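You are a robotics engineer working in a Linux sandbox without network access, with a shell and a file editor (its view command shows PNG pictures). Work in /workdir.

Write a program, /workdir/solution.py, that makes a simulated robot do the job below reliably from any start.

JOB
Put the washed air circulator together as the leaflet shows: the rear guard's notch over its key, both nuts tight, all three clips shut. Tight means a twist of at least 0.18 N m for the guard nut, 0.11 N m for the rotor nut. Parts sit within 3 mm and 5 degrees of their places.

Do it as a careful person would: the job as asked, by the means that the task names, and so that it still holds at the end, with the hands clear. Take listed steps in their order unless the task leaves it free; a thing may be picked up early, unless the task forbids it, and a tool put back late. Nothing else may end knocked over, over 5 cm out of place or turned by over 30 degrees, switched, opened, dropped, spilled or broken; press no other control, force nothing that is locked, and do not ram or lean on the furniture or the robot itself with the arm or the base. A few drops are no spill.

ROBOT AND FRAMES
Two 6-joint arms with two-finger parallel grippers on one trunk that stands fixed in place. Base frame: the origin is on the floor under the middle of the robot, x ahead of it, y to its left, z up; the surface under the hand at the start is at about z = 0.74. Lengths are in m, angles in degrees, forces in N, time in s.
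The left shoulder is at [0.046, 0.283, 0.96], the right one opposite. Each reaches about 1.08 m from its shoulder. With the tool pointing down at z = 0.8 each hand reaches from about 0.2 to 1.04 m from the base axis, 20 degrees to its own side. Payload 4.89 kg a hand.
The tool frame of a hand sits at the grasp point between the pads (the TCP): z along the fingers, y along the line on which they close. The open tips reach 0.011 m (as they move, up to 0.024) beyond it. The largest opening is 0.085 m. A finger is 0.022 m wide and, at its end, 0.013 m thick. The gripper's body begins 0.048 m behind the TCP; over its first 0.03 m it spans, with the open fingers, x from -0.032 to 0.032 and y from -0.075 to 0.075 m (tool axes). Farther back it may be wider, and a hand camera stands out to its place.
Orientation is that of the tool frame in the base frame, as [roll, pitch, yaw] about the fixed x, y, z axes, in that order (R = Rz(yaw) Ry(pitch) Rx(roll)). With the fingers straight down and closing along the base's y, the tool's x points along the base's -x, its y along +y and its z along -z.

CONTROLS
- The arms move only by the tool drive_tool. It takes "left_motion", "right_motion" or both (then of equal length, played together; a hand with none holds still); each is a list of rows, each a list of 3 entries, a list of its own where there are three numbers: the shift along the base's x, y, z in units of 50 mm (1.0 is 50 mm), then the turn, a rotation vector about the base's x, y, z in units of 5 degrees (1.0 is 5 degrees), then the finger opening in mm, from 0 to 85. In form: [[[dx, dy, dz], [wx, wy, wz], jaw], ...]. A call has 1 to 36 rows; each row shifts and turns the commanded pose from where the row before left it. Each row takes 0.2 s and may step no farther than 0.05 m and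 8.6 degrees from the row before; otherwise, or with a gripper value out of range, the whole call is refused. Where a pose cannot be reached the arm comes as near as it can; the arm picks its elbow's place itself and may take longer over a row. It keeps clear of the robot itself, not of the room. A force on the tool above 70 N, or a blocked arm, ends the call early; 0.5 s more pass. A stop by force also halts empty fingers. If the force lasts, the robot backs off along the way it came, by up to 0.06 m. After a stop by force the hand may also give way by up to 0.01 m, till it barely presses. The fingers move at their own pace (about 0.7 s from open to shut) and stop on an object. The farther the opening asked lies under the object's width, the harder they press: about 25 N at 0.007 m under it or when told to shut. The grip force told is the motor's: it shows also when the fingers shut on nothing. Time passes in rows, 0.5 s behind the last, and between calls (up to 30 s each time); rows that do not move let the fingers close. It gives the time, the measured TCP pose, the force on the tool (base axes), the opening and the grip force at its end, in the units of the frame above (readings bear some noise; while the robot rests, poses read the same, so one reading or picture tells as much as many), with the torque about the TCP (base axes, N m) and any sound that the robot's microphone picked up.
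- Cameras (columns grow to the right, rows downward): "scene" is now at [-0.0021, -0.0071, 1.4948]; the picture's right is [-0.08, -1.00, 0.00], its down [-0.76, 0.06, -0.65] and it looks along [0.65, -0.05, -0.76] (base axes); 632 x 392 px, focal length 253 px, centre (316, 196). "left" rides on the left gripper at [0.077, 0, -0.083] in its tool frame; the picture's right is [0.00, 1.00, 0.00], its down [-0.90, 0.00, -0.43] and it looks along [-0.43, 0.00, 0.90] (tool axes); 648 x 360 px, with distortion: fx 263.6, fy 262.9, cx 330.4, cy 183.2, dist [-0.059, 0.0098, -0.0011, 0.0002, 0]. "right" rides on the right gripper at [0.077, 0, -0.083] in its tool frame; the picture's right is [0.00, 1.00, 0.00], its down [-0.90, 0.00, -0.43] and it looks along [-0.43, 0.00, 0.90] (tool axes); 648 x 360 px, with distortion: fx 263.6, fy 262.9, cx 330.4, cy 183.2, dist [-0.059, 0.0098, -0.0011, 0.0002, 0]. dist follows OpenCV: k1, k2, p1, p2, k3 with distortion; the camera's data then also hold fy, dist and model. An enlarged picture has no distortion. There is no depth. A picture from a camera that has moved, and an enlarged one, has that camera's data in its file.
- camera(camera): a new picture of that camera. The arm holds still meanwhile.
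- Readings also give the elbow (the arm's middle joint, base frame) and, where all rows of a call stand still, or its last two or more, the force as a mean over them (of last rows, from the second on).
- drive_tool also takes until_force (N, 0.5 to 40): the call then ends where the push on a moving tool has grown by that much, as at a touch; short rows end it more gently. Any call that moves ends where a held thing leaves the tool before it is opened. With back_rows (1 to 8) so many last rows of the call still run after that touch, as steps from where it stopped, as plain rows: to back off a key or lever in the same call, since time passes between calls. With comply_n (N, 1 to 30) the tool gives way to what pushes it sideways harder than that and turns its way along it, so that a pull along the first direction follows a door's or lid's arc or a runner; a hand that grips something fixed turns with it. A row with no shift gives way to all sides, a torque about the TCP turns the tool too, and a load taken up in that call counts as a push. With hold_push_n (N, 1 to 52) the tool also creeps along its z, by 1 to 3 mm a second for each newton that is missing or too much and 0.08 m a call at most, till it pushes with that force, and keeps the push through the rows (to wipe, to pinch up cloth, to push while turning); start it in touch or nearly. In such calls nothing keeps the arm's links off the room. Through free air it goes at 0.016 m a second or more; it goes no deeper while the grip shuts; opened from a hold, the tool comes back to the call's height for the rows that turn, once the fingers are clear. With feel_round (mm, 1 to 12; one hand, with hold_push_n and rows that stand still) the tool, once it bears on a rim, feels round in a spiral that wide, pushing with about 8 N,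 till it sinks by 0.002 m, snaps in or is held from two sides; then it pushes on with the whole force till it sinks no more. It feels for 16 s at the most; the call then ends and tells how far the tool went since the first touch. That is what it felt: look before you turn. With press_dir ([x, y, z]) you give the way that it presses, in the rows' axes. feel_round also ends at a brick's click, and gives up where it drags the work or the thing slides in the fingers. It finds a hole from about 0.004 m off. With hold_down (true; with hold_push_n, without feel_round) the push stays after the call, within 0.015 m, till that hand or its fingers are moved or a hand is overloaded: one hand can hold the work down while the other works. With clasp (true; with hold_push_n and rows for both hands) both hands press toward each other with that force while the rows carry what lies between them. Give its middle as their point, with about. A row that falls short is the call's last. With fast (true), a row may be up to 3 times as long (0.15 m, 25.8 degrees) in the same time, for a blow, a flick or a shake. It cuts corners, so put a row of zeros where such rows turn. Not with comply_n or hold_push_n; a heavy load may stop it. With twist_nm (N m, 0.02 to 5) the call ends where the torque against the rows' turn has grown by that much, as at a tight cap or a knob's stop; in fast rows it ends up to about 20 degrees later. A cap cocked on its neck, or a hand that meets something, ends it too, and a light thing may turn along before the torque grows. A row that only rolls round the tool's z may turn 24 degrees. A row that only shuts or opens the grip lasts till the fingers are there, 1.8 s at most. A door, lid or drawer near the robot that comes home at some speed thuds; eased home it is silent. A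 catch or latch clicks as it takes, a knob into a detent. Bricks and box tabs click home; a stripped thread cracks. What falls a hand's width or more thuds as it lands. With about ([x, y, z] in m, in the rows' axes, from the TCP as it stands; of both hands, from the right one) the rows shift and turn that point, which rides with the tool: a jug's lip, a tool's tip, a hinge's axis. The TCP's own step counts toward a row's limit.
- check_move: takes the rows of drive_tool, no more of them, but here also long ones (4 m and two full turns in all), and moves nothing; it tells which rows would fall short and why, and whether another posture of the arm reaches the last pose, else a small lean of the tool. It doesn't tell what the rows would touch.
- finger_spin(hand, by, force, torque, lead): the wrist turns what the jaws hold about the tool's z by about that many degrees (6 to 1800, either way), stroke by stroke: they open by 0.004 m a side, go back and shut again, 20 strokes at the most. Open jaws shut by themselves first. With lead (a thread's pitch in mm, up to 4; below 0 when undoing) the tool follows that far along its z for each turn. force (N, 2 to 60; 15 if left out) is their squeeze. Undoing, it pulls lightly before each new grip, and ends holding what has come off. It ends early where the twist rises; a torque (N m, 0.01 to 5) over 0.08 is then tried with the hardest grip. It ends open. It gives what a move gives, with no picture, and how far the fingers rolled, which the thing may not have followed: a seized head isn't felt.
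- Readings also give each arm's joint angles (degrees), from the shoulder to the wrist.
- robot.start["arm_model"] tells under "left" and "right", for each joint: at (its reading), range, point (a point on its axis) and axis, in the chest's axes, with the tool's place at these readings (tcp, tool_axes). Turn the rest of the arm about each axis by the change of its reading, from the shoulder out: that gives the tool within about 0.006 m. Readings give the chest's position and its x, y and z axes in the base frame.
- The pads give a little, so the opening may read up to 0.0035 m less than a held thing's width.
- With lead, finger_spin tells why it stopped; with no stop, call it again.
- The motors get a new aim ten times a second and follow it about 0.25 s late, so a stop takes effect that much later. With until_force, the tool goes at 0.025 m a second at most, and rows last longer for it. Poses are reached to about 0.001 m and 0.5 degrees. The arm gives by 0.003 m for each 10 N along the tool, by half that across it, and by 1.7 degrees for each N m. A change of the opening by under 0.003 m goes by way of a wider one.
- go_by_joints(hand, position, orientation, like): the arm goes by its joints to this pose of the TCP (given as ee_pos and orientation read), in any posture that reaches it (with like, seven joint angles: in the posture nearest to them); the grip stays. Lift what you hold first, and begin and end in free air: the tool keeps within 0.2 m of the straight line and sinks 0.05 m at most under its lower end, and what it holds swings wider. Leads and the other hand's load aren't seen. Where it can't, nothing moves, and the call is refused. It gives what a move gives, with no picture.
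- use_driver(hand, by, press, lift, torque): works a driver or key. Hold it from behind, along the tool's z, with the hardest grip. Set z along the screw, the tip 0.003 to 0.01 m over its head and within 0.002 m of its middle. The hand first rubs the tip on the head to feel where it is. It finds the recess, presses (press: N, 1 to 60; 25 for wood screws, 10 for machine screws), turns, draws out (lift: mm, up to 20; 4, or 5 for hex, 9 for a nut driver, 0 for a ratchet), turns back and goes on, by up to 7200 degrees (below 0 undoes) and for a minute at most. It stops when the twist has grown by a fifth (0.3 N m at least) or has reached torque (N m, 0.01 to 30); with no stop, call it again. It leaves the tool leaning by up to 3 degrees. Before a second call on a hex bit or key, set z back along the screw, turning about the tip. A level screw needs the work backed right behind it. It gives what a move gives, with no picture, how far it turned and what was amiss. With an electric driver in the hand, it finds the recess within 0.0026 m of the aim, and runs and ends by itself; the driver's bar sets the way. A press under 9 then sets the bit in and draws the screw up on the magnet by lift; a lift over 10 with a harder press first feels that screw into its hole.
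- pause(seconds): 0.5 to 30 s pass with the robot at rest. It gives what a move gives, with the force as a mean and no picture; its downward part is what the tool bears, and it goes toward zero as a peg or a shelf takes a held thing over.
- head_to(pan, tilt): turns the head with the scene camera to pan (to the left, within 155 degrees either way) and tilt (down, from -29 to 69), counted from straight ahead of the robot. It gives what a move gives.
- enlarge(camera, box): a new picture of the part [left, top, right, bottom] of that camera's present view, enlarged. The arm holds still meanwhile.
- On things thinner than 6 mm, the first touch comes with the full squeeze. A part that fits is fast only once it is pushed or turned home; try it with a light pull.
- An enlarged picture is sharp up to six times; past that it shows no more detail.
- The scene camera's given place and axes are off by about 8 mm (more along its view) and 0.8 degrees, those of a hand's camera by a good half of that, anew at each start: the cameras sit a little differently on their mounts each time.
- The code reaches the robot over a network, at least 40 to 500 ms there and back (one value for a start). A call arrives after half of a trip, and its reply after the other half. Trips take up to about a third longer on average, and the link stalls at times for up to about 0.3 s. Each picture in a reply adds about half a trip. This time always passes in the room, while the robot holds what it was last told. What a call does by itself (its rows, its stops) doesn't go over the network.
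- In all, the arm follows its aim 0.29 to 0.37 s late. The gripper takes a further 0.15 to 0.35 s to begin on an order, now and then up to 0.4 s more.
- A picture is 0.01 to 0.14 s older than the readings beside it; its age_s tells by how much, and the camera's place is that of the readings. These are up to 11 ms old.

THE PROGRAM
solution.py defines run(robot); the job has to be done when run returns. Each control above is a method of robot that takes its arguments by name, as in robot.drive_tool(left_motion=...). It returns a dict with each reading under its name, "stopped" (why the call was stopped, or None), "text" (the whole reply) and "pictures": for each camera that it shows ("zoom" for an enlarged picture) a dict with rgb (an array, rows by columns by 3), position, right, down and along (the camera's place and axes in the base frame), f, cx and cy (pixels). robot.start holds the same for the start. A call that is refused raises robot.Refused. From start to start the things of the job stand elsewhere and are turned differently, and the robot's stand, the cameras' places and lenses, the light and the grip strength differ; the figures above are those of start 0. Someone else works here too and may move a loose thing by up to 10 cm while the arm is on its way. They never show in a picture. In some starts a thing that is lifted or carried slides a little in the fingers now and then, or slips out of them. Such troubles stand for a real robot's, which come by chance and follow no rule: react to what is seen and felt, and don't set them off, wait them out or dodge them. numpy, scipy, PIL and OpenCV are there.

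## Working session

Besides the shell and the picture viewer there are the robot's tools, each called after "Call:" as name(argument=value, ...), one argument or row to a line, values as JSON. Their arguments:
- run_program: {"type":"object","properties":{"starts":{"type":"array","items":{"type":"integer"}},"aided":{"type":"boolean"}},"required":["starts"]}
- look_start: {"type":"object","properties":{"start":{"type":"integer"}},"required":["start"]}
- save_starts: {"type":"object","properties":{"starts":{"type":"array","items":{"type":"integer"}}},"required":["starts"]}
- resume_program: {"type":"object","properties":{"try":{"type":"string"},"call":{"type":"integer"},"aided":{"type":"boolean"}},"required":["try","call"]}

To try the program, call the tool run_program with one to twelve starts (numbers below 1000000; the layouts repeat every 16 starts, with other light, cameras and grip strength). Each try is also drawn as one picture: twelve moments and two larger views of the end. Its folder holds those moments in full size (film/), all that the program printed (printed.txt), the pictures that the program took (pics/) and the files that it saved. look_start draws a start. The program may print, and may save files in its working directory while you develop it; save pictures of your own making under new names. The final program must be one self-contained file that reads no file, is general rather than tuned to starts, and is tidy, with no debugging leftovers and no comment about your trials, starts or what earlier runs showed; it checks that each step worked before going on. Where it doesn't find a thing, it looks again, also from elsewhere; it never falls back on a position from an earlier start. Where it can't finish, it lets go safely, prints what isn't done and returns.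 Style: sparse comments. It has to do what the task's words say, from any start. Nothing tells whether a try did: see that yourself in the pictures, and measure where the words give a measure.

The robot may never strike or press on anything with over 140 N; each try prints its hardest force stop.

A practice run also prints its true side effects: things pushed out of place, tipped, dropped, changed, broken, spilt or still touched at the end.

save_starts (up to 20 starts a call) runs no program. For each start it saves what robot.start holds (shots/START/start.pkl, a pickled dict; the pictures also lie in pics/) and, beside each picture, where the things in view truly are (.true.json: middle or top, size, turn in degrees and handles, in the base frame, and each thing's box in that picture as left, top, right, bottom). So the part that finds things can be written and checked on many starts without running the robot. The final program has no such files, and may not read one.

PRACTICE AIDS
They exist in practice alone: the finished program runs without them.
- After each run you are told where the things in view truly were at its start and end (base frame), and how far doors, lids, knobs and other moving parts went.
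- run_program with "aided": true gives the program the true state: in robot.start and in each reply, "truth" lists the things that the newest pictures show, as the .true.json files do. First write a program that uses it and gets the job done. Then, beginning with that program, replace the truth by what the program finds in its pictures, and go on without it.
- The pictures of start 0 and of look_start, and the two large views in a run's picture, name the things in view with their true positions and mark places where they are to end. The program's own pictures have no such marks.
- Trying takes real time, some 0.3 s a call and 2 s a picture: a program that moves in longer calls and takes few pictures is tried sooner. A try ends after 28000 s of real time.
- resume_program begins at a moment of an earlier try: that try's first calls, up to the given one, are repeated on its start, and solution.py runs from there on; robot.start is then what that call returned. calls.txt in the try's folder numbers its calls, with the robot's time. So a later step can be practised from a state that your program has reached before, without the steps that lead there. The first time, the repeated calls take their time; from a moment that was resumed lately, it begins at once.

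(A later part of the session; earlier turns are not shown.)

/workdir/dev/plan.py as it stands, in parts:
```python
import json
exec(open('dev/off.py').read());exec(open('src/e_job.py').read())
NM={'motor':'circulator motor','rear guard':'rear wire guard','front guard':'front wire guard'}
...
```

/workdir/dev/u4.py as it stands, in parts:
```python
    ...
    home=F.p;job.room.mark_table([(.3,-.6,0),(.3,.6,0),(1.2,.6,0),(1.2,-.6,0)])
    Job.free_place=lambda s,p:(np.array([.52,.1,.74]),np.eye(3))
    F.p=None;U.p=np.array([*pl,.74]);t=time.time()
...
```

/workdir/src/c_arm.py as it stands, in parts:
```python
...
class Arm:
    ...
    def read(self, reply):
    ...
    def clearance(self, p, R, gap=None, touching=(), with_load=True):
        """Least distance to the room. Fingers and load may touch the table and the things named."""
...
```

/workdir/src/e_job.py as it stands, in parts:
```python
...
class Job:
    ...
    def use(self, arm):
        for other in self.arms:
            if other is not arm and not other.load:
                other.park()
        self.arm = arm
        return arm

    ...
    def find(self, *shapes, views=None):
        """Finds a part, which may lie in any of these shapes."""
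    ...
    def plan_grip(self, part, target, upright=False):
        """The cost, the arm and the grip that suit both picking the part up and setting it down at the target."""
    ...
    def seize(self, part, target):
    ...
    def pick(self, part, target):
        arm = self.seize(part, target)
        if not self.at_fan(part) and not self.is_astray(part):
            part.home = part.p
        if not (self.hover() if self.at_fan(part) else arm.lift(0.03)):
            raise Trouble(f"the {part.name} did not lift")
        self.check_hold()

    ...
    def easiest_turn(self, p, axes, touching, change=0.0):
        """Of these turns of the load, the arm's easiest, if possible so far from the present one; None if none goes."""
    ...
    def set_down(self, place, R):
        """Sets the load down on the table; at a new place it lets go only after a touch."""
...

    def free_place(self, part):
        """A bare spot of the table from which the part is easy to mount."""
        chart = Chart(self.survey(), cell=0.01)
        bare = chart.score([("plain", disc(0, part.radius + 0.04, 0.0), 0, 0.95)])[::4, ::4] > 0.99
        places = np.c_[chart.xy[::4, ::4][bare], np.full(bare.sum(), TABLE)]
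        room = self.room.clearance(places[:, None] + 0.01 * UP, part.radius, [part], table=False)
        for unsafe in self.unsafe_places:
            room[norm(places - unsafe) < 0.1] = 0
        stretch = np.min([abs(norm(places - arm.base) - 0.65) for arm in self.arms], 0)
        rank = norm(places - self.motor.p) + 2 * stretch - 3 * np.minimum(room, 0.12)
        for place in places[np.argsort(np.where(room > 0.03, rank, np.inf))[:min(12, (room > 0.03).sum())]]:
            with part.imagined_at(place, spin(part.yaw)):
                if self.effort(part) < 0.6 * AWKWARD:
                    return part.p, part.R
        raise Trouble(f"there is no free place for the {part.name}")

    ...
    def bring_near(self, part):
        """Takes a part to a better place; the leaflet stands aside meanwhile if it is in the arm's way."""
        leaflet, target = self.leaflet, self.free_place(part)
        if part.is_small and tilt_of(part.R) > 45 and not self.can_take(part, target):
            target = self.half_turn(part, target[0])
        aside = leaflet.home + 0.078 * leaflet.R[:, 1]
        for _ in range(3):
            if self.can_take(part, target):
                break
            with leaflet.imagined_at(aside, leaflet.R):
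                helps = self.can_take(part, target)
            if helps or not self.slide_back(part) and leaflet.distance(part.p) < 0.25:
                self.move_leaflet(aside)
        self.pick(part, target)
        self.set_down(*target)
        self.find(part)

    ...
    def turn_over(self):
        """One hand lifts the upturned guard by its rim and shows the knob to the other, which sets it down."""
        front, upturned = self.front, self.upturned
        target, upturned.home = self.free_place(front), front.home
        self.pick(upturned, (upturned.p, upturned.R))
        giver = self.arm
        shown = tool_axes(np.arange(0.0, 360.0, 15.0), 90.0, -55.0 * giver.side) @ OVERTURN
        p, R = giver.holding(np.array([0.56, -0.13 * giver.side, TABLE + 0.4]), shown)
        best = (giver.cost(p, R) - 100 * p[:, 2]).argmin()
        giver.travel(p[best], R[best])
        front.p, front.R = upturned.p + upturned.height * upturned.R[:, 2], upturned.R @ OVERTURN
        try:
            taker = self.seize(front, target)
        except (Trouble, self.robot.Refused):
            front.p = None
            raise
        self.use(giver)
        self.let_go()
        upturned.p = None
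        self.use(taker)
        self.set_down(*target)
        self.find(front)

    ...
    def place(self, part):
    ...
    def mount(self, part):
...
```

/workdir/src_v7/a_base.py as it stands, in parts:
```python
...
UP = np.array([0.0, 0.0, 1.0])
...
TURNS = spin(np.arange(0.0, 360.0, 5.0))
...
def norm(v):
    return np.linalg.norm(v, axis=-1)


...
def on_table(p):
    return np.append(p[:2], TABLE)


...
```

```bash
cd /workdir; python3 - <<'E'
def sub(f,a,b,n=1):
    s=open(f).read();assert s.count(a)==n,(f,a,s.count(a));open(f,'w').write(s.replace(a,b))
J='src/e_job.py'
sub(J,'''        target, upturned.home = self.free_place(front), front.home
        self.pick(upturned, (upturned.p, upturned.R))
        giver = self.arm
''','''        giver = self.use(self.plan_grip(upturned, (upturned.p, upturned.R))[1])
        target = self.free_place(front, next(arm for arm in self.arms if arm is not giver))
        upturned.home = front.home
        self.pick(upturned, (upturned.p, upturned.R))
        giver = self.arm
''')
sub(J,'self.seize(front, target)','self.seize(front, (front.p, front.R))')
sub(J,'''    def free_place(self, part):
        """A bare spot of the table from which the part is easy to mount."""''','''    def free_place(self, part, bearer=None):
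        """A bare spot of the table from which the part is easy to mount; if an arm is given, within its reach."""''')
sub(J,'''        stretch = np.min(''','''        if bearer:
            room[norm(places - bearer.base) > 0.85] = 0
        stretch = np.min(''')
sub('dev/u4.py','lambda s,p:(np.array([.52','lambda s,p,b:(np.array([.52')
E
python3 dev/u4.py | head -16; python3 build.py spy flip=upturn,early 2 all=069
```

```text
   right 20 to [691.8 128.2 876.7] lean 0 max roll 20.0 sing 90.0 minz 1119.0
   right 33 to [ 515.6   79.7 1226.2] lean 90 max roll 85.0 sing 61.0 minz 1092.0
   left 24 to [ 606.   195.7 1140. ] lean 90 max roll 20.0 sing 44.0 minz 1200.0
   left 12 to [ 565.8  138.3 1140. ] lean 90 max roll 0.0 sing 39.0 minz 1200.0
   right 20 to [ 420.  -420.1 1180. ] lean 0 max roll 81.0 sing 43.0 minz 1114.0
   left 26 to [520.  100.  839.2] lean 0 max roll 16.0 sing 39.0 minz 1081.0
T no table was felt under the front guard
060_start176 [ 0.7 -0.2  0.7] 1.6650302410125732
   right 38 to [802.6 -64.3 876.7] lean 0 max roll 24.0 sing 90.0 minz 1119.0
   right 36 to [ 540.1   62.5 1223.6] lean 90 max roll 75.0 sing 54.0 minz 1083.0
   left 24 to [ 606.   195.7 1140. ] lean 90 max roll 20.0 sing 44.0 minz 1200.0
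   left 12 to [ 565.8  138.3 1140. ] lean 90 max roll 0.0 sing 39.0 minz 1200.0
   right 36 to [ 420.  -420.1 1180. ] lean 0 max roll 74.0 sing 41.0 minz 1106.0
   left 27 to [520.  100.  839.2] lean 0 max roll 11.0 sing 39.0 minz 1081.0
T no table was felt under the front guard
060_start181 [ 0.8 -0.3  0.7] 1.5278425216674805
```

Call:
run_program(
  starts=[223,227,236,237],
  aided=true,
)

```text
start 223: the program ran to its end; ended at 256 s after 124 calls; force stops 0; side effects: none; picture: runs/070_start223/film.png
truly, at the start (base frame, m): circulator motor middle [0.807, 0.105, 0.824], turned 135.0 degrees; rear wire guard middle [0.777, 0.407, 0.761], turned 46.0 degrees; rotor middle [0.928, -0.152, 0.754], turned -174.0 degrees; front wire guard middle [0.725, -0.176, 0.769], turned 78.0 degrees; guard nut middle [0.96, 0.067, 0.748], turned 140.0 degrees; rotor nut middle [0.984, 0.147, 0.751], turned -40.0 degrees; left guard clip middle [0.68, 0.37, 0.777], turned to -0.0 degrees (shut 90.0, open 0.0); lower guard clip middle [0.861, 0.326, 0.777], turned to -0.0 degrees (shut 90.0, open 0.0)
truly, at the end (base frame, m): circulator motor middle [0.807, 0.105, 0.824], turned 135.0 degrees; rear wire guard middle [0.777, 0.407, 0.761], turned 46.0 degrees; rotor middle [0.928, -0.152, 0.754], turned -174.0 degrees; front wire guard middle [0.725, -0.177, 0.769], turned 168.0 degrees; guard nut middle [0.96, 0.067, 0.748], turned 140.0 degrees; rotor nut middle [0.984, 0.147, 0.751], turned -40.0 degrees
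truly, parts that move: left guard clip turns from 90 (shut) to 0 (open) degrees: -0 at the start, -0 to -0 on the way, -0 at the end; lower guard clip turns from 90 (shut) to 0 (open) degrees: -0 at the start, -0 to -0 on the way, -0 at the end; right guard clip turns from 90 (shut) to 0 (open) degrees: -0 at the start, -0 to -0 on the way, -0 at the end
Looking again, because turned over on purpose.
Looking again, because there is no free place for the front guard.
Looking again, because there is no free place for the front guard.
Stopped, because there is no free place for the front guard. Not done: guard nut within reach.

start 227: the program ran to its end; ended at 294 s after 151 calls; force stops 0; side effects: none; picture: runs/070_start227/film.png
truly, at the start (base frame, m): circulator motor middle [0.687, 0.079, 0.824], turned 90.0 degrees; rear wire guard middle [0.757, 0.38, 0.761], turned 93.0 degrees; rotor middle [0.981, -0.214, 0.754], turned 169.0 degrees; front wire guard middle [0.711, -0.22, 0.769], turned -151.0 degrees; guard nut middle [0.998, 0.23, 0.748], turned -65.0 degrees; rotor nut middle [0.878, 0.025, 0.751], turned 46.0 degrees; left guard clip middle [0.718, 0.285, 0.777], turned to -0.0 degrees (shut 90.0, open 0.0)
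truly, at the end (base frame, m): circulator motor middle [0.687, 0.079, 0.824], turned 90.0 degrees; rear wire guard middle [0.757, 0.38, 0.761], turned 93.0 degrees; rotor middle [0.981, -0.214, 0.754], turned 169.0 degrees; front wire guard middle [0.717, -0.285, 0.769], turned 70.0 degrees; guard nut middle [0.998, 0.23, 0.748], turned -65.0 degrees; rotor nut middle [0.878, 0.025, 0.751], turned 46.0 degrees
truly, parts that move: left guard clip turns from 90 (shut) to 0 (open) degrees: -0 at the start, -0 to -0 on the way, -0 at the end; lower guard clip turns from 90 (shut) to 0 (open) degrees: -0 at the start, -0 to -0 on the way, -0 at the end; right guard clip turns from 90 (shut) to 0 (open) degrees: -0 at the start, -0 to -0 on the way, -0 at the end
Looking again, because the fingers did not close on the front guard.
Looking again, because turned over on purpose.
Looking again, because there is no free place for the front guard.
Looking again, because there is no free place for the front guard.
Stopped, because there is no free place for the front guard. Not done: guard nut within reach.

start 236: the program ran to its end; ended at 231 s after 122 calls; force stops 0; side effects: none; picture: runs/070_start236/film.png
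truly, at the start (base frame, m): circulator motor middle [0.712, 0.175, 0.824], turned 172.0 degrees; rear wire guard middle [0.791, 0.532, 0.761], turned -164.0 degrees; rotor middle [0.95, -0.091, 0.754], turned -147.0 degrees; front wire guard middle [0.734, -0.035, 0.769], turned -86.0 degrees; guard nut middle [0.858, 0.265, 0.748], turned 80.0 degrees; rotor nut middle [0.774, 0.296, 0.751], turned -144.0 degrees; right guard clip middle [0.713, 0.463, 0.777], turned to -0.0 degrees (shut 90.0, open 0.0); left guard clip middle [0.892, 0.515, 0.777], turned to -0.0 degrees (shut 90.0, open 0.0); lower guard clip middle [0.758, 0.644, 0.777], turned to -0.0 degrees (shut 90.0, open 0.0)
truly, at the end (base frame, m): circulator motor middle [0.712, 0.175, 0.824], turned 172.0 degrees; rear wire guard middle [0.791, 0.532, 0.761], turned -164.0 degrees; rotor middle [0.95, -0.091, 0.754], turned -147.0 degrees; front wire guard middle [0.736, -0.035, 0.769], turned -1.0 degrees; guard nut middle [0.858, 0.265, 0.748], turned 80.0 degrees; rotor nut middle [0.774, 0.296, 0.751], turned -144.0 degrees
truly, parts that move: right guard clip turns from 90 (shut) to 0 (open) degrees: -0 at the start, -0 to -0 on the way, -0 at the end; left guard clip turns from 90 (shut) to 0 (open) degrees: -0 at the start, -0 to -0 on the way, -0 at the end; lower guard clip turns from 90 (shut) to 0 (open) degrees: -0 at the start, -0 to -0 on the way, -0 at the end
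Looking again, because turned over on purpose.
Looking again, because there is no free place for the front guard.
Looking again, because there is no free place for the front guard.
Stopped, because there is no free place for the front guard. Not done: guard nut within reach.

start 237: the program ran to its end; ended at 299 s after 152 calls; force stops 0; side effects: none; picture: runs/070_start237/film.png
truly, at the start (base frame, m): circulator motor middle [0.699, -0.208, 0.824], turned -157.0 degrees; rear wire guard middle [0.434, -0.172, 0.761], turned 10.0 degrees; rotor middle [0.968, -0.016, 0.754], turned -102.0 degrees; front wire guard middle [1.05, -0.245, 0.769], turned -25.0 degrees; guard nut middle [0.559, 0.014, 0.748], turned 97.0 degrees; rotor nut middle [0.676, -0.047, 0.751], turned 167.0 degrees; lower guard clip middle [0.454, -0.287, 0.777], turned to -0.0 degrees (shut 90.0, open 0.0); leaflet middle [0.824, 0.203, 0.873], turned -3.0 degrees; right guard clip middle [0.518, -0.112, 0.777], turned to -0.0 degrees (shut 90.0, open 0.0)
truly, at the end (base frame, m): circulator motor middle [0.699, -0.208, 0.824], turned -157.0 degrees; rear wire guard middle [0.434, -0.172, 0.761], turned 10.0 degrees; rotor middle [0.968, -0.016, 0.754], turned -102.0 degrees; front wire guard middle [0.363, 0.119, 0.769], turned -104.0 degrees; guard nut middle [0.559, 0.014, 0.748], turned 97.0 degrees; rotor nut middle [0.676, -0.047, 0.751], turned 167.0 degrees; lower guard clip middle [0.454, -0.287, 0.777], turned to -0.0 degrees (shut 90.0, open 0.0)
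truly, parts that move: lower guard clip turns from 90 (shut) to 0 (open) degrees: -0 at the start, -0 to -0 on the way, -0 at the end; right guard clip turns from 90 (shut) to 0 (open) degrees: -0 at the start, -0 to -0 on the way, -0 at the end; left guard clip turns from 90 (shut) to 0 (open) degrees: -0 at the start, -0 to -0 on the way, -0 at the end
Looking again, because turned over on purpose.
Looking again, because there is no free place for the front guard.
Looking again, because there is no free place for the front guard.
Stopped, because there is no free place for the front guard. Not done: guard nut within reach.
```

```bash
cd /workdir; python3 - <<'E'
def sub(f,a,b,n=1):
    s=open(f).read();assert s.count(a)==n,(f,a,s.count(a));open(f,'w').write(s.replace(a,b))
J='src/e_job.py'
sub(J,'''        giver = self.use(self.plan_grip(upturned, (upturned.p, upturned.R))[1])
        target = self.free_place(front, next(arm for arm in self.arms if arm is not giver))
        upturned.home = front.home
''','''        places, upturned.home = [front.home, self.rear.home, on_table(upturned.p)], front.home
''')
sub(J,'''        self.set_down(*target)
        self.find(front)''','''        for place in places:
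            free = self.room.clearance(place[None] + 0.01 * UP, front.radius, [front], table=False) > 0.005
            if free and self.easiest_turn(place, TURNS, [front]) is not None:
                front.home = place
                break
        self.set_down(front.home, np.eye(3))
        self.find(front)''')
sub(J,'''    def free_place(self, part, bearer=None):
        """A bare spot of the table from which the part is easy to mount; if an arm is given, within its reach."""''','''    def free_place(self, part):
        """A bare spot of the table from which the part is easy to mount."""''')
sub(J,'''        if bearer:
            room[norm(places - bearer.base) > 0.85] = 0
''','')
E
python3 dev/u4.py | grep -E "^T|060|lean 0.*minz 10"; for s in 223 227 237; do echo "## $s"; sed -n '/#### UPTURN/,$p' runs/070_start$s/log.txt | grep -E "TROUBLE|grip [0-9]|gauge (upt|front)|####| > |seek" | head -22 | ./fl.sh 150; done;  python3 build.py spy flip=upturn,early 2 all=069
```

```text
   left 31 to [ 464.3 -133.7  839.2] lean 0 max roll 14.0 sing 38.0 minz 1081.0
060_start176 [ 0.7 -0.2  0.7] 2.3568484783172607
   left 31 to [ 516.3 -178.1  839.2] lean 0 max roll 16.0 sing 37.0 minz 1081.0
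060_start181 [ 0.8 -0.3  0.7] 1.970588207244873
   left 31 to [ 464.3 -133.7  839.2] lean 0 max roll 14.0 sing 38.0 minz 1081.0
060_start176 [ 0.7 -0.2  0.7] 2.2111973762512207
   right 26 to [740.2 -76.6 839.2] lean 0 max roll 14.0 sing 39.0 minz 1081.0
060_start185 [0.8 0.2 0.7] 1.8304722309112549
   right 27 to [740.2 -76.6 839.2] lean 0 max roll 14.0 sing 39.0 minz 1081.0
060_start185 [0.8 0.2 0.7] 1.7653427124023438
   left 29 to [ 725.  -176.1  839.2] lean 0 max roll 18.0 sing 37.0 minz 1081.0
060_start191 [0.8 0.1 0.7] 2.199631690979004
   right 26 to [ 725.  -176.1  839.2] lean 0 max roll 12.0 sing 40.0 minz 1081.0
060_start191 [0.8 0.1 0.7] 1.7098402976989746
## 223
 1 1.0 #### UPTURN
 4 7.5 gauge front guard ok [100 93] p [ 724.4 -175.1 -0. ] moved [-0.1 -0.2 0. ] tilt 0.0 | err [-0.6 0.9 0.5] tt 0
 7 18.7 gauge front guard ok [100 94] p [ 725. -176. -0.] moved [ 0.6 -0.8 -0. ] tilt 0.0 | err [-0. 0. 0.5] tt 0
 10 25.6 grip 0 gap 42.7
 12 27.5 gauge front guard HELD ok [94 94] p [ 725.3 -177.3 28.9] moved [ 0.5 -1.4 -0.3] tilt 0.1 | err [ 0.3 -0.4 -0.6] tt 0
 18 49.9 grip 0 gap 11.2
 23 66.4 gauge upturned front guard HELD ok [ 66 100] p [ 726.3 -171.9 26.6] moved [ 2. 3. -2.8] tilt 4.4 | err [-0.2 1.4 2. ] tt 176
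 25 68.6 gauge upturned front guard HELD ok [ 71 100] p [ 724. -174.7 29. ] moved [-0. -0.6 -0.1] tilt 0.1 | err [0. 1.3 1.5] tt 180
 26 72.5 > {'until_force': 3} row 12 FORCE's line, as far along as the tool got {} z 0.8057 gap 0.0108 F [-0.4, 0.1, -0.8]
 28 75.8 #### UPTURNED
 28 75.8 !! TROUBLE turned over on purpose
 42 104.1 gauge front guard FAIL [16 1] p [ 682.3 -157.1 -0. ] moved [0. 0. 0.] tilt 0.0 | err [-42.7 19.9 0.5] tt 180
 44 106.8 gauge front guard FAIL [5 0] p [ 682.3 -157.1 -0. ] moved [0. 0. 0.] tilt 0.0 | err [-42.7 19.9 0.5] tt 180
 48 112.5 gauge front guard FAIL [20 27] p [ 721.1 -176. 0. ] moved [0. 0. 0.] tilt 0.0 | err [-3.9 1. 0.5] tt 180
 51 122.1 gauge front guard FAIL [18 31] p [ 721.1 -176. 0. ] moved [0. 0. 0.] tilt 0.0 | err [-3.9 1. 0.5] tt 180
 53 124.5 gauge upturned front guard ok [100 100] p [ 724.8 -177.5 1.5] moved [ 0.1 -0.7 1.5] tilt 0.7 | err [-0.5 -0.6 2. ] tt 180
 66 144.0 !! TROUBLE there is no free place for the front guard
 81 175.6 gauge upturned front guard ok [100 100] p [ 725.1 -177.4 2.4] moved [0.3 0.1 0.9] tilt 0.4 | err [-0. -0.5 2.9] tt 180
 94 196.6 !! TROUBLE there is no free place for the front guard
 109 228.0 gauge upturned front guard ok [100 100] p [ 724.9 -177.7 2.5] moved [-0.2 -0.3 0.1] tilt 0.1 | err [-0.2 -0.6 3. ] tt 180
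 122 249.0 !! TROUBLE there is no free place for the front guard
## 227
 1 1.7 #### UPTURN
 4 7.0 gauge front guard ok [100 86] p [ 709.1 -220. -0. ] moved [-0.1 -0.2 -0. ] tilt 0.0 | err [-1.9 0. 0.5] tt 0
 6 10.8 gauge front guard ok [100 90] p [ 709.1 -220. -0. ] moved [ 0. -0.1 -0. ] tilt 0.0 | err [-1.9 -0. 0.5] tt 0
 8 15.5 > {'until_force': 3} row 12 FORCE's line, as far along as the tool got {} z 0.8118 gap 0.0604 F [0.0, 0.5, -1.4]
 9 17.3 grip 0 gap 0.0
 9 17.3 !! TROUBLE the fingers did not close on the front guard
 10 18.8 grip 16.0 gap 15.9
 25 48.4 gauge front guard FAIL [6 0] p [ 709.1 -220. -0. ] moved [0. 0. 0.] tilt 0.0 | err [-6.9 63. 0.5] tt 0
 27 50.9 gauge front guard FAIL [11 0] p [ 709.1 -220. -0. ] moved [0. 0. 0.] tilt 0.0 | err [-6.9 63. 0.5] tt 0
 31 56.1 gauge front guard ok [100 90] p [ 714.8 -283.3 0. ] moved [ 0.8 -1.3 0. ] tilt 0.0 | err [-1.2 -0.3 0.5] tt 0
 33 57.9 gauge front guard ok [100 93] p [ 714.4 -283.4 0. ] moved [-0.5 -0. 0. ] tilt 0.0 | err [-1.6 -0.4 0.5] tt 0
 35 64.4 gauge front guard ok [100 88] p [ 714.4 -283.5 0. ] moved [ 0. -0.1 -0. ] tilt 0.0 | err [-1.6 -0.5 0.5] tt 0
 38 71.2 grip 0 gap 42.5
 40 73.1 gauge front guard HELD ok [90 90] p [ 714.9 -283.2 30.5] moved [ 0.4 -0.2 0.1] tilt 0.1 | err [-1.2 -0.2 -0. ] tt 0
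 46 95.7 grip 0 gap 11.2
 52 114.2 gauge upturned front guard HELD ok [ 68 100] p [ 712.1 -284.1 28.5] moved [-2.1 -0.4 -1.6] tilt 3.7 | err [-1. -0.1 0.9] tt 177
 53 118.1 > {'until_force': 3} row 12 FORCE's line, as far along as the tool got {} z 0.8085 gap 0.0103 F [-0.2, -0.7, 0.6]
 55 122.4 #### UPTURNED
 55 122.4 !! TROUBLE turned over on purpose
 70 154.6 gauge front guard FAIL [9 2] p [ 706.6 -254.9 0. ] moved [0. 0. 0.] tilt 0.0 | err [-10.4 30.1 0.5] tt 180
 72 156.9 gauge front guard FAIL [13 2] p [ 706.6 -254.9 0. ] moved [0. 0. 0.] tilt 0.0 | err [-10.4 30.1 0.5] tt 180
 76 162.0 gauge front guard FAIL [12 29] p [ 709.6 -280.8 0. ] moved [0. 0. 0.] tilt 0.0 | err [-7.4 4.2 0.5] tt 180
## 237
 1 1.6 #### UPTURN
 4 7.5 gauge front guard ok [88 98] p [1050.1 -244.5 0. ] moved [-0.1 0.3 0. ] tilt 0.0 | err [0.1 0.5 0.5] tt 0
 20 36.8 gauge front guard ok [ 76 100] p [1049.5 -244.6 0. ] moved [-0.7 -0.1 -0. ] tilt 0.0 | err [-0.5 0.4 0.5] tt 0
 23 43.5 grip 0 gap 41.9
 25 45.3 gauge front guard HELD ok [55 60] p [1048.7 -244.4 30.2] moved [-0.2 0.2 -0.9] tilt 0.3 | err [-0.1 0.5 -0.3] tt 0
 28 60.3 gauge front guard HELD ok [51 78] p [359.7 120.7 30.3] moved [ 0.4 0.5 -0.1] tilt 0.1 | err [-0.3 0.7 -1.2] tt 0
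 29 64.3 > {'until_force': 3} row 12 FORCE's line, as far along as the tool got {} z 0.8137 gap 0.0419 F [-1.0, -0.4, 1.0]
 33 70.2 gauge front guard ok [100 83] p [360.3 121.2 0. ] moved [0.3 1.2 0. ] tilt 0.0 | err [-0.7 0.2 0.5] tt 0
 35 73.6 gauge front guard ok [100 91] p [360.2 120.9 0. ] moved [-0.1 -0.4 0. ] tilt 0.0 | err [-0.8 -0.1 0.5] tt 0
 38 80.3 grip 0 gap 42.9
 40 82.2 gauge front guard HELD ok [98 84] p [359.8 119.8 29.2] moved [ 0.1 -0.1 -0.1] tilt 0.3 | err [-0.3 -0.4 -0.3] tt 0
 46 105.1 grip 0 gap 11.5
 51 122.0 gauge upturned front guard HELD ok [ 83 100] p [361. 123.6 24.3] moved [ 1.7 2.6 -4.1] tilt 4.4 | err [-1.2 0.8 1.7] tt 176
 53 123.9 gauge upturned front guard HELD ok [ 86 100] p [360.5 121.1 29.1] moved [ 0.5 -0. 0.1] tilt 0.4 | err [-0.6 1. 1.6] tt 180
 54 127.6 > {'until_force': 3} row 12 FORCE's line, as far along as the tool got {} z 0.8056 gap 0.0106 F [0.1, -0.5, -0.9]
 56 130.8 #### UPTURNED
 56 130.8 !! TROUBLE turned over on purpose
 71 162.1 gauge front guard FAIL [5 2] p [397.1 76. 0. ] moved [0. 0. 0.] tilt 0.0 | err [ 34.1 -43. 0.5] tt 180
 73 164.3 gauge front guard FAIL [11 0] p [397.1 76. 0. ] moved [0. 0. 0.] tilt 0.0 | err [ 34.1 -43. 0.5] tt 180
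 77 169.4 gauge front guard FAIL [22 29] p [365.3 118.7 0. ] moved [0. 0. 0.] tilt 0.0 | err [ 2.3 -0.3 0.5] tt 180
 79 171.5 gauge front guard FAIL [18 31] p [365.3 118.7 0. ] moved [0. 0. 0.] tilt 0.0 | err [ 2.3 -0.3 0.5] tt 180
 81 173.5 gauge upturned front guard ok [ 91 100] p [362.8 119.2 1.6] moved [-2.5 0.6 1.6] tilt 1.4 | err [ 0.1 -0.4 2.1] tt 180
```

```bash
cd /workdir; ls; ls src src_v7; ls runs | tail -5; wc -l solution.py dev/solution_v7.py; cat build.py
```

```text
build.py
data
dev
dr.sh
fl.sh
lg.sh
mont.py
pics
runs
shots
solution.py
src
src_v1
src_v2
src_v3
src_v4
src_v5
src_v6
src_v7
start0
sum.sh
src:
a_base.py
b_vision.py
c_arm.py
d_parts.py
e_job.py

src_v7:
a_base.py
b_vision.py
c_arm.py
d_parts.py
e_job.py
070_start223
070_start227
070_start236
070_start237
tmp
  2213 solution.py
  1947 dev/solution_v7.py
  4160 total
import sys,glob,base64,re,pickle
src='\n\n'.join(open(f).read().rstrip('\n')+'\n' for f in sorted(glob.glob('src/[a-z]_*.py')))
if len(sys.argv)>1:
    res=None;rand=None;flip=[];tq=0;push=[];drops=[];last=None
    for a in sys.argv[2:]:
        if a.endswith('.pkl'):res=base64.b64encode(open(a,'rb').read()).decode();print('resume call',pickle.load(open(a,'rb'))['n'])
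        elif a.startswith('all='):res=[base64.b64encode(open(f,'rb').read()).decode() for f in glob.glob(f'runs/{a[4:]}_*/state1.pkl')]
        elif a.startswith('rand='):rand=(a[5:].replace('_',' ').split(','),99)
        elif a.startswith('flip='):flip=a[5:].split(',')
        elif a=='tq':tq=1
        elif ':' in a:push.append((a.split(':')[0],eval(a.split(':')[1])))
        elif '@' in a:drops.append(tuple(map(float,a.split('@'))))
        else:last=int(a)
    names=[n for n in re.findall(r'    def (\w+)\(self',src[src.index('class Job'):]) if n not in('__init__','use','at_fan','watcher','grip_poses','grip_cost','seat_pose','steps','clip_path','glance','circle','outlooks','shift_fan','retreat','easiest_turn','gauge_fan','check_hold','persist','mark','centre_fan','look_at','effort','inspect_fan','make_room','approach','pick','place','check_fan','let_go','mount','ease_on','tighten','shut_clips','inspect','hover','view_clips','clip_swing','is_astray','can_take','half_turn','landing','plan_slide') and not n.startswith('_')]
    src+=f'\n_RESUME={res!r};_LAST={last};_DROPS={drops};_RAND={rand};_PUSH={push};_TQ={tq};_FLIP={flip};_WRAP={names!r}\n'+open('dev/spy.py').read()
open('solution.py','w').write(src)
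compile(src,'solution.py','exec')
```

```bash
cd /workdir; python3 build.py spy flip=upturn,early 2 all=069; grep -n "table_doubt" src/*.py; grep -n "class UpturnedGuard" -A60 src/d_parts.py; grep -n "def turn_over" -A95 src/e_job.py
```

```text
src/d_parts.py:122:    table_doubt, fan_doubt = ON_TABLE, LOOSE
src/d_parts.py:377:    table_doubt = np.array([0.02, 0.02, 0.001, 0.05, 0.05, 0.3])
src/e_job.py:137:        return part.gauge(view, TABLE_PLAY, part.table_doubt, swing=swing)
366:class UpturnedGuard(Part):
367-    """The front guard when it has landed on its knob."""
368-    name = "upturned front guard"
369-    solids = [(0, 0, 0.092, 0.037, 0.059), (0, 0, 0.078, 0.015, 0.039), (0, 0, 0.022, 0, 0.015)]
370-    edges = [ring([(0.0917, 0.0485), (0.0912, 0.052), (0.085, 0.0582)], "light", reach=0.004),
371-             ring([(0.0219, 0.0174)], "green")]
372-    template = [("teal", disc(0, 0.018, 0.017), 0, 0.8), ("not teal", disc(0.032, 0.06, 0.02), 0, 1),
373-                ("white", disc(0.082, 0.091, 0.054), 0.1, 0.5), ("not white", disc(0.1, 0.115, 0.05), 0.1, 0.8)]
374-    spot = np.array([0.01, 0.0, 0.21])
375-    proof, least_share = (1.0, 1.0), 0.3
376-    width = 0.01
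377-    table_doubt = np.array([0.02, 0.02, 0.001, 0.05, 0.05, 0.3])
378-    hold_play, hold_doubt = RearGuard.hold_play, LOOSE
379-
380-    def grips(self):
381-        """The rim is pinched from above."""
382-        R = tool_axes(np.array([0.0, 180.0]))
383-        return np.array([0.0, 0.0865, 0.043]) - fingertip(self.width) * R[..., 2], R, np.zeros(2)
384-
385-
386-class Hazard(Thing):
387-    """The space in which a part that fell on the fan may be lying."""
388-    solids = [(0, 0, 0.15, 0, 0.25)]
389-
390-
391-def on_board(across, up):
392-    """Points of the leaflet's leaning face."""
393-    x, v = grid(across, up)
394-    return np.c_[x, 0.505 * v, 0.863 * v]
395-
396-
397-class Leaflet(Thing):
398-    """Its origin is the middle of its lower front edge; y points to its back."""
399-    name = "leaflet"
400-    solids = [(0, 0.1, 0.235, 0, 0.265)]
401-    home = None
402-    corners = np.vstack([box_corners((-0.21, 0.21), (0, 0.193), (0,)),
403-                         box_corners((-0.21, 0.21), (0.155, 0.193), (0.265,))])
404-    edges = [strip(on_board((-0.21, 0.21), (0.002,)), "light", spacing=0.01),
405-             strip(on_board((0.21,), (0.002, 0.3)), "light", spacing=0.01),
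406-             strip(on_board((-0.21,), (0.3, 0.002)), "light", spacing=0.01)]
407-    across = np.arange(-0.2, 0.201, 0.02)
408-    template = [("white", on_board(across, (0.012,)), 0, 0.7),
409-                ("white", on_board(across, (0.135,)), 0.2, 0.6),
410-                ("plain", box_corners(across, (-0.015, -0.03), (0,)), 0, 0.8),
411-                ("not white", box_corners((-0.235, -0.25), (0, 0.015), (0.01,)), 0.2, 1),
412-                ("not white", box_corners((0.235, 0.25), (0, 0.015), (0.01,)), 0.2, 1),
413-                ("teal", on_board((-0.17, -0.157, -0.144), (0.166,)), 0.2, 0.6),
414-                ("teal", on_board((0.03, 0.045, 0.06), (0.038,)), 0.2, 0.6)]
415-
416-    def distance(self, points):
417-        x, y, z = np.moveaxis((points - self.p) @ self.R, -1, 0)
418-        section = np.max([0.505 * z - 0.863 * y, -y, y - 0.193, z - 0.265], 0)
419-        end = abs(x) - 0.21
420-        return np.hypot(np.maximum(section, 0), np.maximum(end, 0)) + np.minimum(np.maximum(section, end), 0)
421-
422-    def hulls(self, margin=0.0):
423-        grown = self.corners + margin * np.sign(self.corners - [0, 0.1, 0]) * [1, 0.3, 1]
424-        return [self.p + grown @ self.R.T]
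425-
426-    def locate(self, views):
501:    def turn_over(self):
502-        """One hand lifts the upturned guard by its rim and shows the knob to the other, which sets it down."""
503-        front, upturned = self.front, self.upturned
504-        places, upturned.home = [front.home, self.rear.home, on_table(upturned.p)], front.home
505-        self.pick(upturned, (upturned.p, upturned.R))
506-        giver = self.arm
507-        shown = tool_axes(np.arange(0.0, 360.0, 15.0), 90.0, -55.0 * giver.side) @ OVERTURN
508-        p, R = giver.holding(np.array([0.56, -0.13 * giver.side, TABLE + 0.4]), shown)
509-        best = (giver.cost(p, R) - 100 * p[:, 2]).argmin()
510-        giver.travel(p[best], R[best])
511-        front.p, front.R = upturned.p + upturned.height * upturned.R[:, 2], upturned.R @ OVERTURN
512-        try:
513-            taker = self.seize(front, (front.p, front.R))
514-        except (Trouble, self.robot.Refused):
515-            front.p = None
516-            raise
517-        self.use(giver)
518-        self.let_go()
519-        upturned.p = None
520-        self.use(taker)
521-        for place in places:
522-            free = self.room.clearance(place[None] + 0.01 * UP, front.radius, [front], table=False) > 0.005
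523-            if free and self.easiest_turn(place, TURNS, [front]) is not None:
524-                front.home = place
525-                break
526-        self.set_down(front.home, np.eye(3))
527-        self.find(front)
528-
529-    def make_room(self, part):
530-        if self.effort(part) > AWKWARD:
531-            self.bring_near(part)
532-        self.move_leaflet(self.leaflet.home)
533-
534-    # ------------------------------------------------------------ mounting
535-
536-    def lower(self, part, R):
537-        """Lowers the load onto the fan; True once it rests where it should."""
538-        arm = self.arm
539-
540-        def pose(height, twist=0.0):
541-            return arm.holding(self.motor.p + height * UP, R @ spin(twist))
542-
543-        def seated():
544-            return part.p[2] - TABLE < part.rest + 0.002 and tilt_of(part.R) < 3
545-
546-        arm.travel(*pose(HOVER))
547-        self.check_hold()
548-        arm.move(*pose(max(part.entry, SHAFT_TOP) + 0.008), step=0.004)
549-        if part.entry < SHAFT_TOP:
550-            if not arm.move(*pose(part.entry + 0.008), step=0.004, until_force=3):
551-                return False
552-            self.check_hold()
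553-        arm.move(*pose(part.entry + 0.004), step=0.002)
554-        if part is self.rear:
555-            self.ease_on(*pose(part.rest))
556-            self.check_hold()
557-            if not seated() and part.p[2] - TABLE < part.rest + 0.004:
558-                # The plate rests on the key: a small turn each way lets the notch drop over it.
559-                for twist in (4.0, -4.0, 0.0):
560-                    arm.move(*pose(part.rest - 0.0005, twist), step=0.002, until_force=2)
561-                self.check_hold()
562-            return seated()
563-        arm.move(*pose(part.rest - 0.002), step=0.002, until_force=3)
564-        if arm.holds() and not seated():
565-            arm.feel_in()
566-            arm.move(arm.p - (part.p[2] - TABLE - part.rest + 0.002) * UP, step=0.002, until_force=3)
567-        return arm.holds() and seated()
568-
569-    def ease_on(self, p, R):
570-        """Goes down to this pose and gives way to the side that the load is pushed to."""
571-        arm = self.arm
572-        free = arm.feel()
573-        for _ in range(6):
574-            if arm.move(p, R, step=0.002, until_force=2):
575-                return
576-            push = (arm.feel() - free) * [1, 1, 0]
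577-            if norm(push) > 0.7:
578-                p = p + 0.0007 * unit(push)
579-                arm.move([*p[:2], arm.p[2] + 0.0005], R)
580-
581-    def place(self, part):
582-        for attempt in range(4):
583-            self.check_fan()
584-            seat, R = self.seat_pose(part)
585-            if part is not self.rear:
586-                R = self.easiest_turn(seat, TURNS, self.fan, 25.0 * attempt)
587-            if R is None:
588-                raise Trouble(f"the {part.name} sits too crooked in the fingers")
589-            if self.lower(part, R):
590-                self.let_go()
591-                return
592-            self.hover()
593-            self.check_hold()
594-        raise Trouble(f"the {part.name} does not go on")
595-
596-    def sits(self, part):
```

```bash
cd /workdir; cat dev/spy.py
```

```text
# ======== development spy
import pickle as _pk, time as _tm, traceback as _tb, base64 as _b64
_LOG=open('log.txt','w');_S=dict(n=0,clock=0,T={},k=0)
_NM={'motor':'circulator motor','rear guard':'rear wire guard','front guard':'front wire guard','upturned front guard':'front wire guard'}
np.set_printoptions(precision=1,suppress=True,linewidth=200)
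def _log(*a):print(f"{_S['n']:4d} {_S['clock']:6.1f}",*a,file=_LOG,flush=True)
class _Robot:
    def __init__(s,r):
        s._r=r;s.start=r.start;s.Refused=r.Refused
    def __getattr__(s,name):
        f=getattr(s._r,name)
        def g(**k):
            _S['n']+=1;r=f(**k);_S['clock']=r.get('clock',_S['clock'])
            if 'tq' in _S:_S['tq'].append(max(r['left_ft_torque'][2],r['right_ft_torque'][2],key=abs))
            if name in('camera','enlarge'):_S['T']={t['name']:t for t in r.get('truth',[])}
            if 'out of reach' in r['text']:_log('!! TROUBLE short',[l for l in r['text'].split('\n') if 'out of reach' in l])
            if r.get('stopped') or r.get('heard') or name=='finger_spin' or 'hold_push_n' in k and 'hold_down' not in k:
                h=k.get('hand') or ('left' if 'left_motion' in k else 'right')
                _log('     >',name,{a:b for a,b in k.items() if 'motion' not in a},str(r.get('stopped'))[:170],{a:b for a,b in r.items() if not a.startswith(('left','right','chest','head','text','pict','truth','clock','stopped'))},'z',r[h+'_ee_pos'][2],'gap',r[h+'_finger_gap'],'F',r[h+'_force'])
            return r
        return g
def _vs(t):
    d=_S['T'].get(_NM.get(t.name,t.name))
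    if not d or t.p is None:return ''
    c=t.p+t.R@np.array([-.0095*(t.name=='rear guard'),0,{'motor':.0845,'rear guard':.021}.get(t.name,t.height/2)])
    e=(c-d['centre'])*1e3
    if t.name=='rotor':e=e[2:]
    y=f" dyaw {wrap(t.yaw-d['yaw']+90):.1f}" if t.name in('motor','rear guard') else ''
    return f"| err {e} truetilt {d.get('tilt')}{y}"
def _ti(s,m):Exception.__init__(s,m);_log('!! TROUBLE',m)
Trouble.__init__=_ti
_fit=fit
def fit(*a,**k):
    r=_fit(*a,**k);_S['sh']=r[2];return r
_gauge=Thing.gauge
_feel=Arm.feel
def _fl(a):
    r=_feel(a);_log('     feel',r);return r
Arm.feel=_fl
def _g(self,view,*a,**k):
    p0,R0=self.p,self.R;t0=_tm.process_time();ok=_gauge(self,view,*a,**k)
    _log('   gauge',self.name,'HELD' if self.in_hand else '','ok' if ok else 'FAIL',(_S['sh']*100).astype(int),'p',(self.p-[0,0,TABLE])*1e3,'moved',(self.p-p0)*1e3,f'tilt {tilt_of(self.R):.1f}',_vs(self),f'{_tm.process_time()-t0:.1f}s')
    _pk.dump(dict(n=_S['n'],name=self.name,p0=p0,R0=R0,p=self.p,R=self.R,a=a,k=k,ok=ok,fix=view.camera.fix,grey=view.camera.grey,held=bool(self.in_hand),T=_S['T'],
        view={k:v for k,v in view.__dict__.items() if k not in('camera','layers','rgb')},open=np.packbits(view.layer('open')>.5)),open('gauges.pkl','ab'))
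    return ok
Thing.gauge=_g
def _wrap(name):
    f=getattr(Job,name)
    def g(self,*a,**k):
        _log(name,*[getattr(x,'name',x) for x in a if isinstance(x,(Thing,Arm,int,float,bool))])
        r=f(self,*a,**k)
        if name=='plan_grip':
            R=self.grip_poses(a[0],a[0].p,a[0].R)[1][r[2]];_log('   -> plan',r[1].name,f'lean {tilt_of(-R):.0f} cost {r[0]:.0f}')
        elif name=='calibrate':_log('   -> fix',a[0].camera.fix*1e3,_vs(self.motor))
        elif name in('candidates','stray_places'):_log('   ->',*[(p-[0,0,TABLE])*1e3 for p in r])
        elif name=='free_place':_log('   -> place',r[0]*1e3)
        elif isinstance(r,(bool,np.bool_)):_log('   ->',name,r)
        return r
    setattr(Job,name,g)
for _n in _WRAP:_wrap(_n)
def _state(job):
    return dict(things=[{k:v for k,v in t.__dict__.items()} for t in job.room.things],fan=[job.room.things.index(t) for t in job.fan],
        cams=[{k:(v if k!='first' else dict(v,rgb=None)) for k,v in a.camera.__dict__.items() if k!='arm'} for a in job.arms],arm=job.arms.index(job.arm),jaws=[a.jaw for a in job.arms],
        model=job.robot.start['arm_model'],n=_S['n'])
_steps=Job.steps
def _st(job):
    S=_steps(job);first=0
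    if _RESUME:
        D=_pk.loads(_b64.b64decode(_RESUME));first=D['i'];_S['n']=0 if 'early' in _FLIP else D['n']
        for t,d in zip(job.room.things,D['things']):t.__dict__.update(d)
        if job.motor.keyed_at is None:job.motor.keyed_at=job.motor.p
        for t in job.parts:
            if t.first_seen is None:t.first_seen=t.p
        job.room.mark_table([job.motor.p,*(t.first_seen for t in job.parts),*job.leaflet.hulls()[0]])
        job.fan=[job.room.things[i] for i in D['fan']];job.arm=job.arms[D['arm']]
        for a,d,j in zip(job.arms,D['cams'],D['jaws']):a.camera.__dict__.update(d);a.camera.first['rgb']=np.zeros((360,648,3),np.uint8);a.jaw=j
    job._S=S
    return S[first:_LAST]
_persist=Job.persist
def _ps(job,step,part=None):
    i=[k for k,x in enumerate(job._S) if x[1]==step and x[2] is part][0]
    _log('=====',i,job._S[i][0])
    if i==1 or i>3:
        job.arm.drive(job.arm.still(1));_pk.dump(dict(_state(job),i=i),open(f'state{i}.pkl','wb'))
    while _PUSH:
        n,d=_PUSH.pop(0);t=getattr(job,n);home=t.first_seen;t.first_seen=t.p+[*d,0];_log('#### PUSH',n,d)
        try:job.slide_back(t)
        except Trouble:pass
        t.first_seen=home
    if 'upturn' in _FLIP and i==(1 if 'early' in _FLIP else 11):
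        _upturn(job)
    if step==job.mount and part.name.replace(' ','_') in _FLIP:
        _log('#### FLIP',part.name);job.find(part);part.overturn()
        try:job.set_upright(part)
        except Trouble:pass
    _persist(job,step,part)
def _upturn(job):
    F,U=job.front,job.upturned;_log('#### UPTURN');g=np.random.default_rng(int(F.p[0]*1e6))
    def flip(part):
        job.find(F)
        if F.p[0]>.9:job.bring_near(F)
        place=F.p
        job.pick(F,(place,np.eye(3)));A=job.arm
        R=tool_axes(np.arange(0.,360,15),90.,55.*A.side)
        p,X=A.holding([.56,.13*A.side,TABLE+.4]-.059*R[...,2],R);b=A.cost(p,X).argmin();A.travel(p[b],X[b])
        Y=F.R@OVERTURN@TURNS;U.p,U.R=F.p+.059*F.R[:,2],Y[Y[:,2,1].argmax()];U.home=place
        job.fan.append(F);job.glance=lambda *a:True;U.turns=TURNS[[0,1,2,70,71]]
        try:B=job.seize(U,(U.p,U.R))
        except Trouble:U.p=None;raise KeyError('harness')
        finally:job.fan.pop();del job.glance,U.turns
        job.use(A);job.let_go();F.p=None;job.use(B);job.set_down(place,np.eye(3))
        F.p=place+np.r_[g.uniform(-.05,.05,2),0];F.R=np.eye(3);U.p=None
    _persist(job,flip,F)
    _log('#### UPTURNED');once=[1]
    def fake(part):
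        if once:once.pop();raise Trouble('turned over on purpose')
    _persist(job,fake,F);_log('#### BACK',_vs(F))
Job.persist=_ps
_sk=Part.seek
def _s2(s,v):
    _pk.dump(dict(n=_S['n'],name=s.name,p=s.p,T=_S['T'],views=[dict(fix=w.camera.fix,grey=w.camera.grey,jpg=cv2.imencode('.png',w.rgb)[1],open=np.packbits(w.layer('open')>.5),view={k:x for k,x in w.__dict__.items() if k not in('camera','layers','rgb')}) for w in v]),open('seeks.pkl','ab')) if _S.setdefault('sk',[]).append(1) or len(_S['sk'])<9 else 0
    p=s.p;t=_tm.process_time();r=_sk(s,v);_log('   seek',s.name,len(v),r,(p-[0,0,TABLE])*1e3,'->',(s.p-[0,0,TABLE])*1e3,f'tilt {tilt_of(s.R):.1f}',s.R[:,2]*100,_vs(s),f'{_tm.process_time()-t:.1f}s');return r
Part.seek=_s2
_pl=Job.place
if _RESUME:TRIES=4+len(_DROPS)
def _p2(job,part):
    if _RAND and part.name not in _S and part.name[:_RAND[1]] in _RAND[0]:
        _S[part.name]=1;g=np.random.default_rng(int(part.p[0]*1e6));_DROPS.append((int(g.uniform(10,220)),int(g.uniform(0,360))))
    if not _DROPS:return _pl(job,part)
    r,a=_DROPS.pop(0);arm=job.arm;seat,R=job.seat_pose(part);R=R if part is job.rear else job.easiest_turn(seat,R@TURNS,job.fan)
    for a in range(int(a),int(a)+360,40):
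        pose=arm.holding(job.motor.p+HOVER*UP+r/1e3*radial(a),R)
        if np.isfinite(arm.cost(pose[0][None],pose[1][None],.02)[0]) and (r<120 or abs(wrap(a-bearing(part.home-job.motor.p)))<70):break
    _log('#### DROP',r,a);arm.travel(*pose)
    arm.grip(part.jaw+8);arm.drive(arm.still(3));arm.grip(0);raise Trouble('dropped on purpose')
Job.place=_p2
_et=Job.easiest_turn
def _e2(job,*a):
    r=_et(job,*a)
    if r is None:_log('   !! TROUBLE-ish no turn goes')
    return r
Job.easiest_turn=_e2
_wr=Arm.wring
def _w2(a,goal):
    def yaws():
        a.robot.camera(camera=a.name);T=_S['T']
        return [T[k]['yaw'] if k in T else None for k in('guard nut','rotor nut','circulator motor')]
    y=yaws() if _TQ else '';_S['tq']=[];z=a.p[2];r=_wr(a,goal)
    _log('#### WRING',goal,f'{r:.2f}',_S.pop('tq')[2:],f'dz {(a.p[2]-z)*1e3:.1f}',y,yaws() if _TQ else '');return r
Arm.wring=_w2
_cs=RearGuard.clip_swing
def _h(s,v,a):
    r=_cs(s,v,a);h=s.p+s.R@spin(a)@CLIP_HINGE
    t=[x['now'] for k,x in _S['T'].items() if 'clip' in k and norm(x['pivot']-h)<.02]
    if len(v)>1 or (t and abs(t[0]-r)>20):_log('     swing',a,len(v),'views',r,'true',t)
    return r
RearGuard.clip_swing=_h
_lf=Arm.lift
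def _l2(a,rise):
    p=a.p;r=_lf(a,rise);c=a.clearance(a.p,a.R)
    if c<.012 or norm((a.p-p)[:2])>.005:_log('     lift',(a.p-p)*1e3,f'room {c*1e3:.1f}')
    return r
Arm.lift=_l2
_gr=Arm.grip
def _g2(a,j):
    _gr(a,j)
    if j<20:_log(f'     grip {j} gap {a.gap*1e3:.1f}')
Arm.grip=_g2
_rt=Arm.route
def _r(a,p,R):
    t=_tm.process_time();w=_rt(a,p,R);t=_tm.process_time()-t
    if t>1:_log(f'     route {len(w)} {t:.1f}s')
    return w
Arm.route=_r
_ll=Leaflet.locate
def _l(s,v):
    r=_ll(s,v);d=_S['T'].get('leaflet')
    _log('     leaflet',r,s.p*1e3 if r else '',((s.p+.0965*s.R[:,1]-d['centre'])[:2]*1e3,round(wrap(s.yaw-d['yaw']),1)) if d and r else '');return r
Leaflet.locate=_l
Job.steps=_st
_run=run
def run(robot):
    global _RESUME
    r=_Robot(robot)
    if isinstance(_RESUME,list):
        _RESUME=min(_RESUME,key=lambda x:sum(norm(np.subtract(c['first']['position'],robot.start['pictures'][n]['position'])) for n,c in zip(('left','right'),_pk.loads(_b64.b64decode(x))['cams'])))
    if _RESUME:
        D=_pk.loads(_b64.b64decode(_RESUME));r.start=dict(robot.start,arm_model=D['model'],pictures={n:dict(c['first'],rgb=np.zeros((360,648,3),np.uint8)) for n,c in zip(('left','right'),D['cams'])})
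    try:_run(r)
    except Exception:
        _log(_tb.format_exc());print(_tb.format_exc()[-600:])
    _log('END')
```

```bash
cd /workdir; sed -i 's/table_doubt = np.array(\[0.02, 0.02, 0.001, 0.05, 0.05, 0.3\])/table_doubt = np.array([0.02, 0.02, 0.0004, 0.05, 0.05, 0.3])/' src/d_parts.py; grep -n "^ON_TABLE\|^LOOSE\|^TABLE_PLAY" src/*.py; python3 build.py spy flip=upturn,early 2 all=069
```

```text
src/b_vision.py:289:ON_TABLE = np.array([0.02, 0.02, 1e-5, 1e-4, 1e-4, 0.3])
src/b_vision.py:291:LOOSE = np.array([0.01, 0.01, 0.01, 0.2, 0.2, 0.3])
src/e_job.py:6:TABLE_PLAY = (0.015, 0.015, 0, 0, 0, 0)
```

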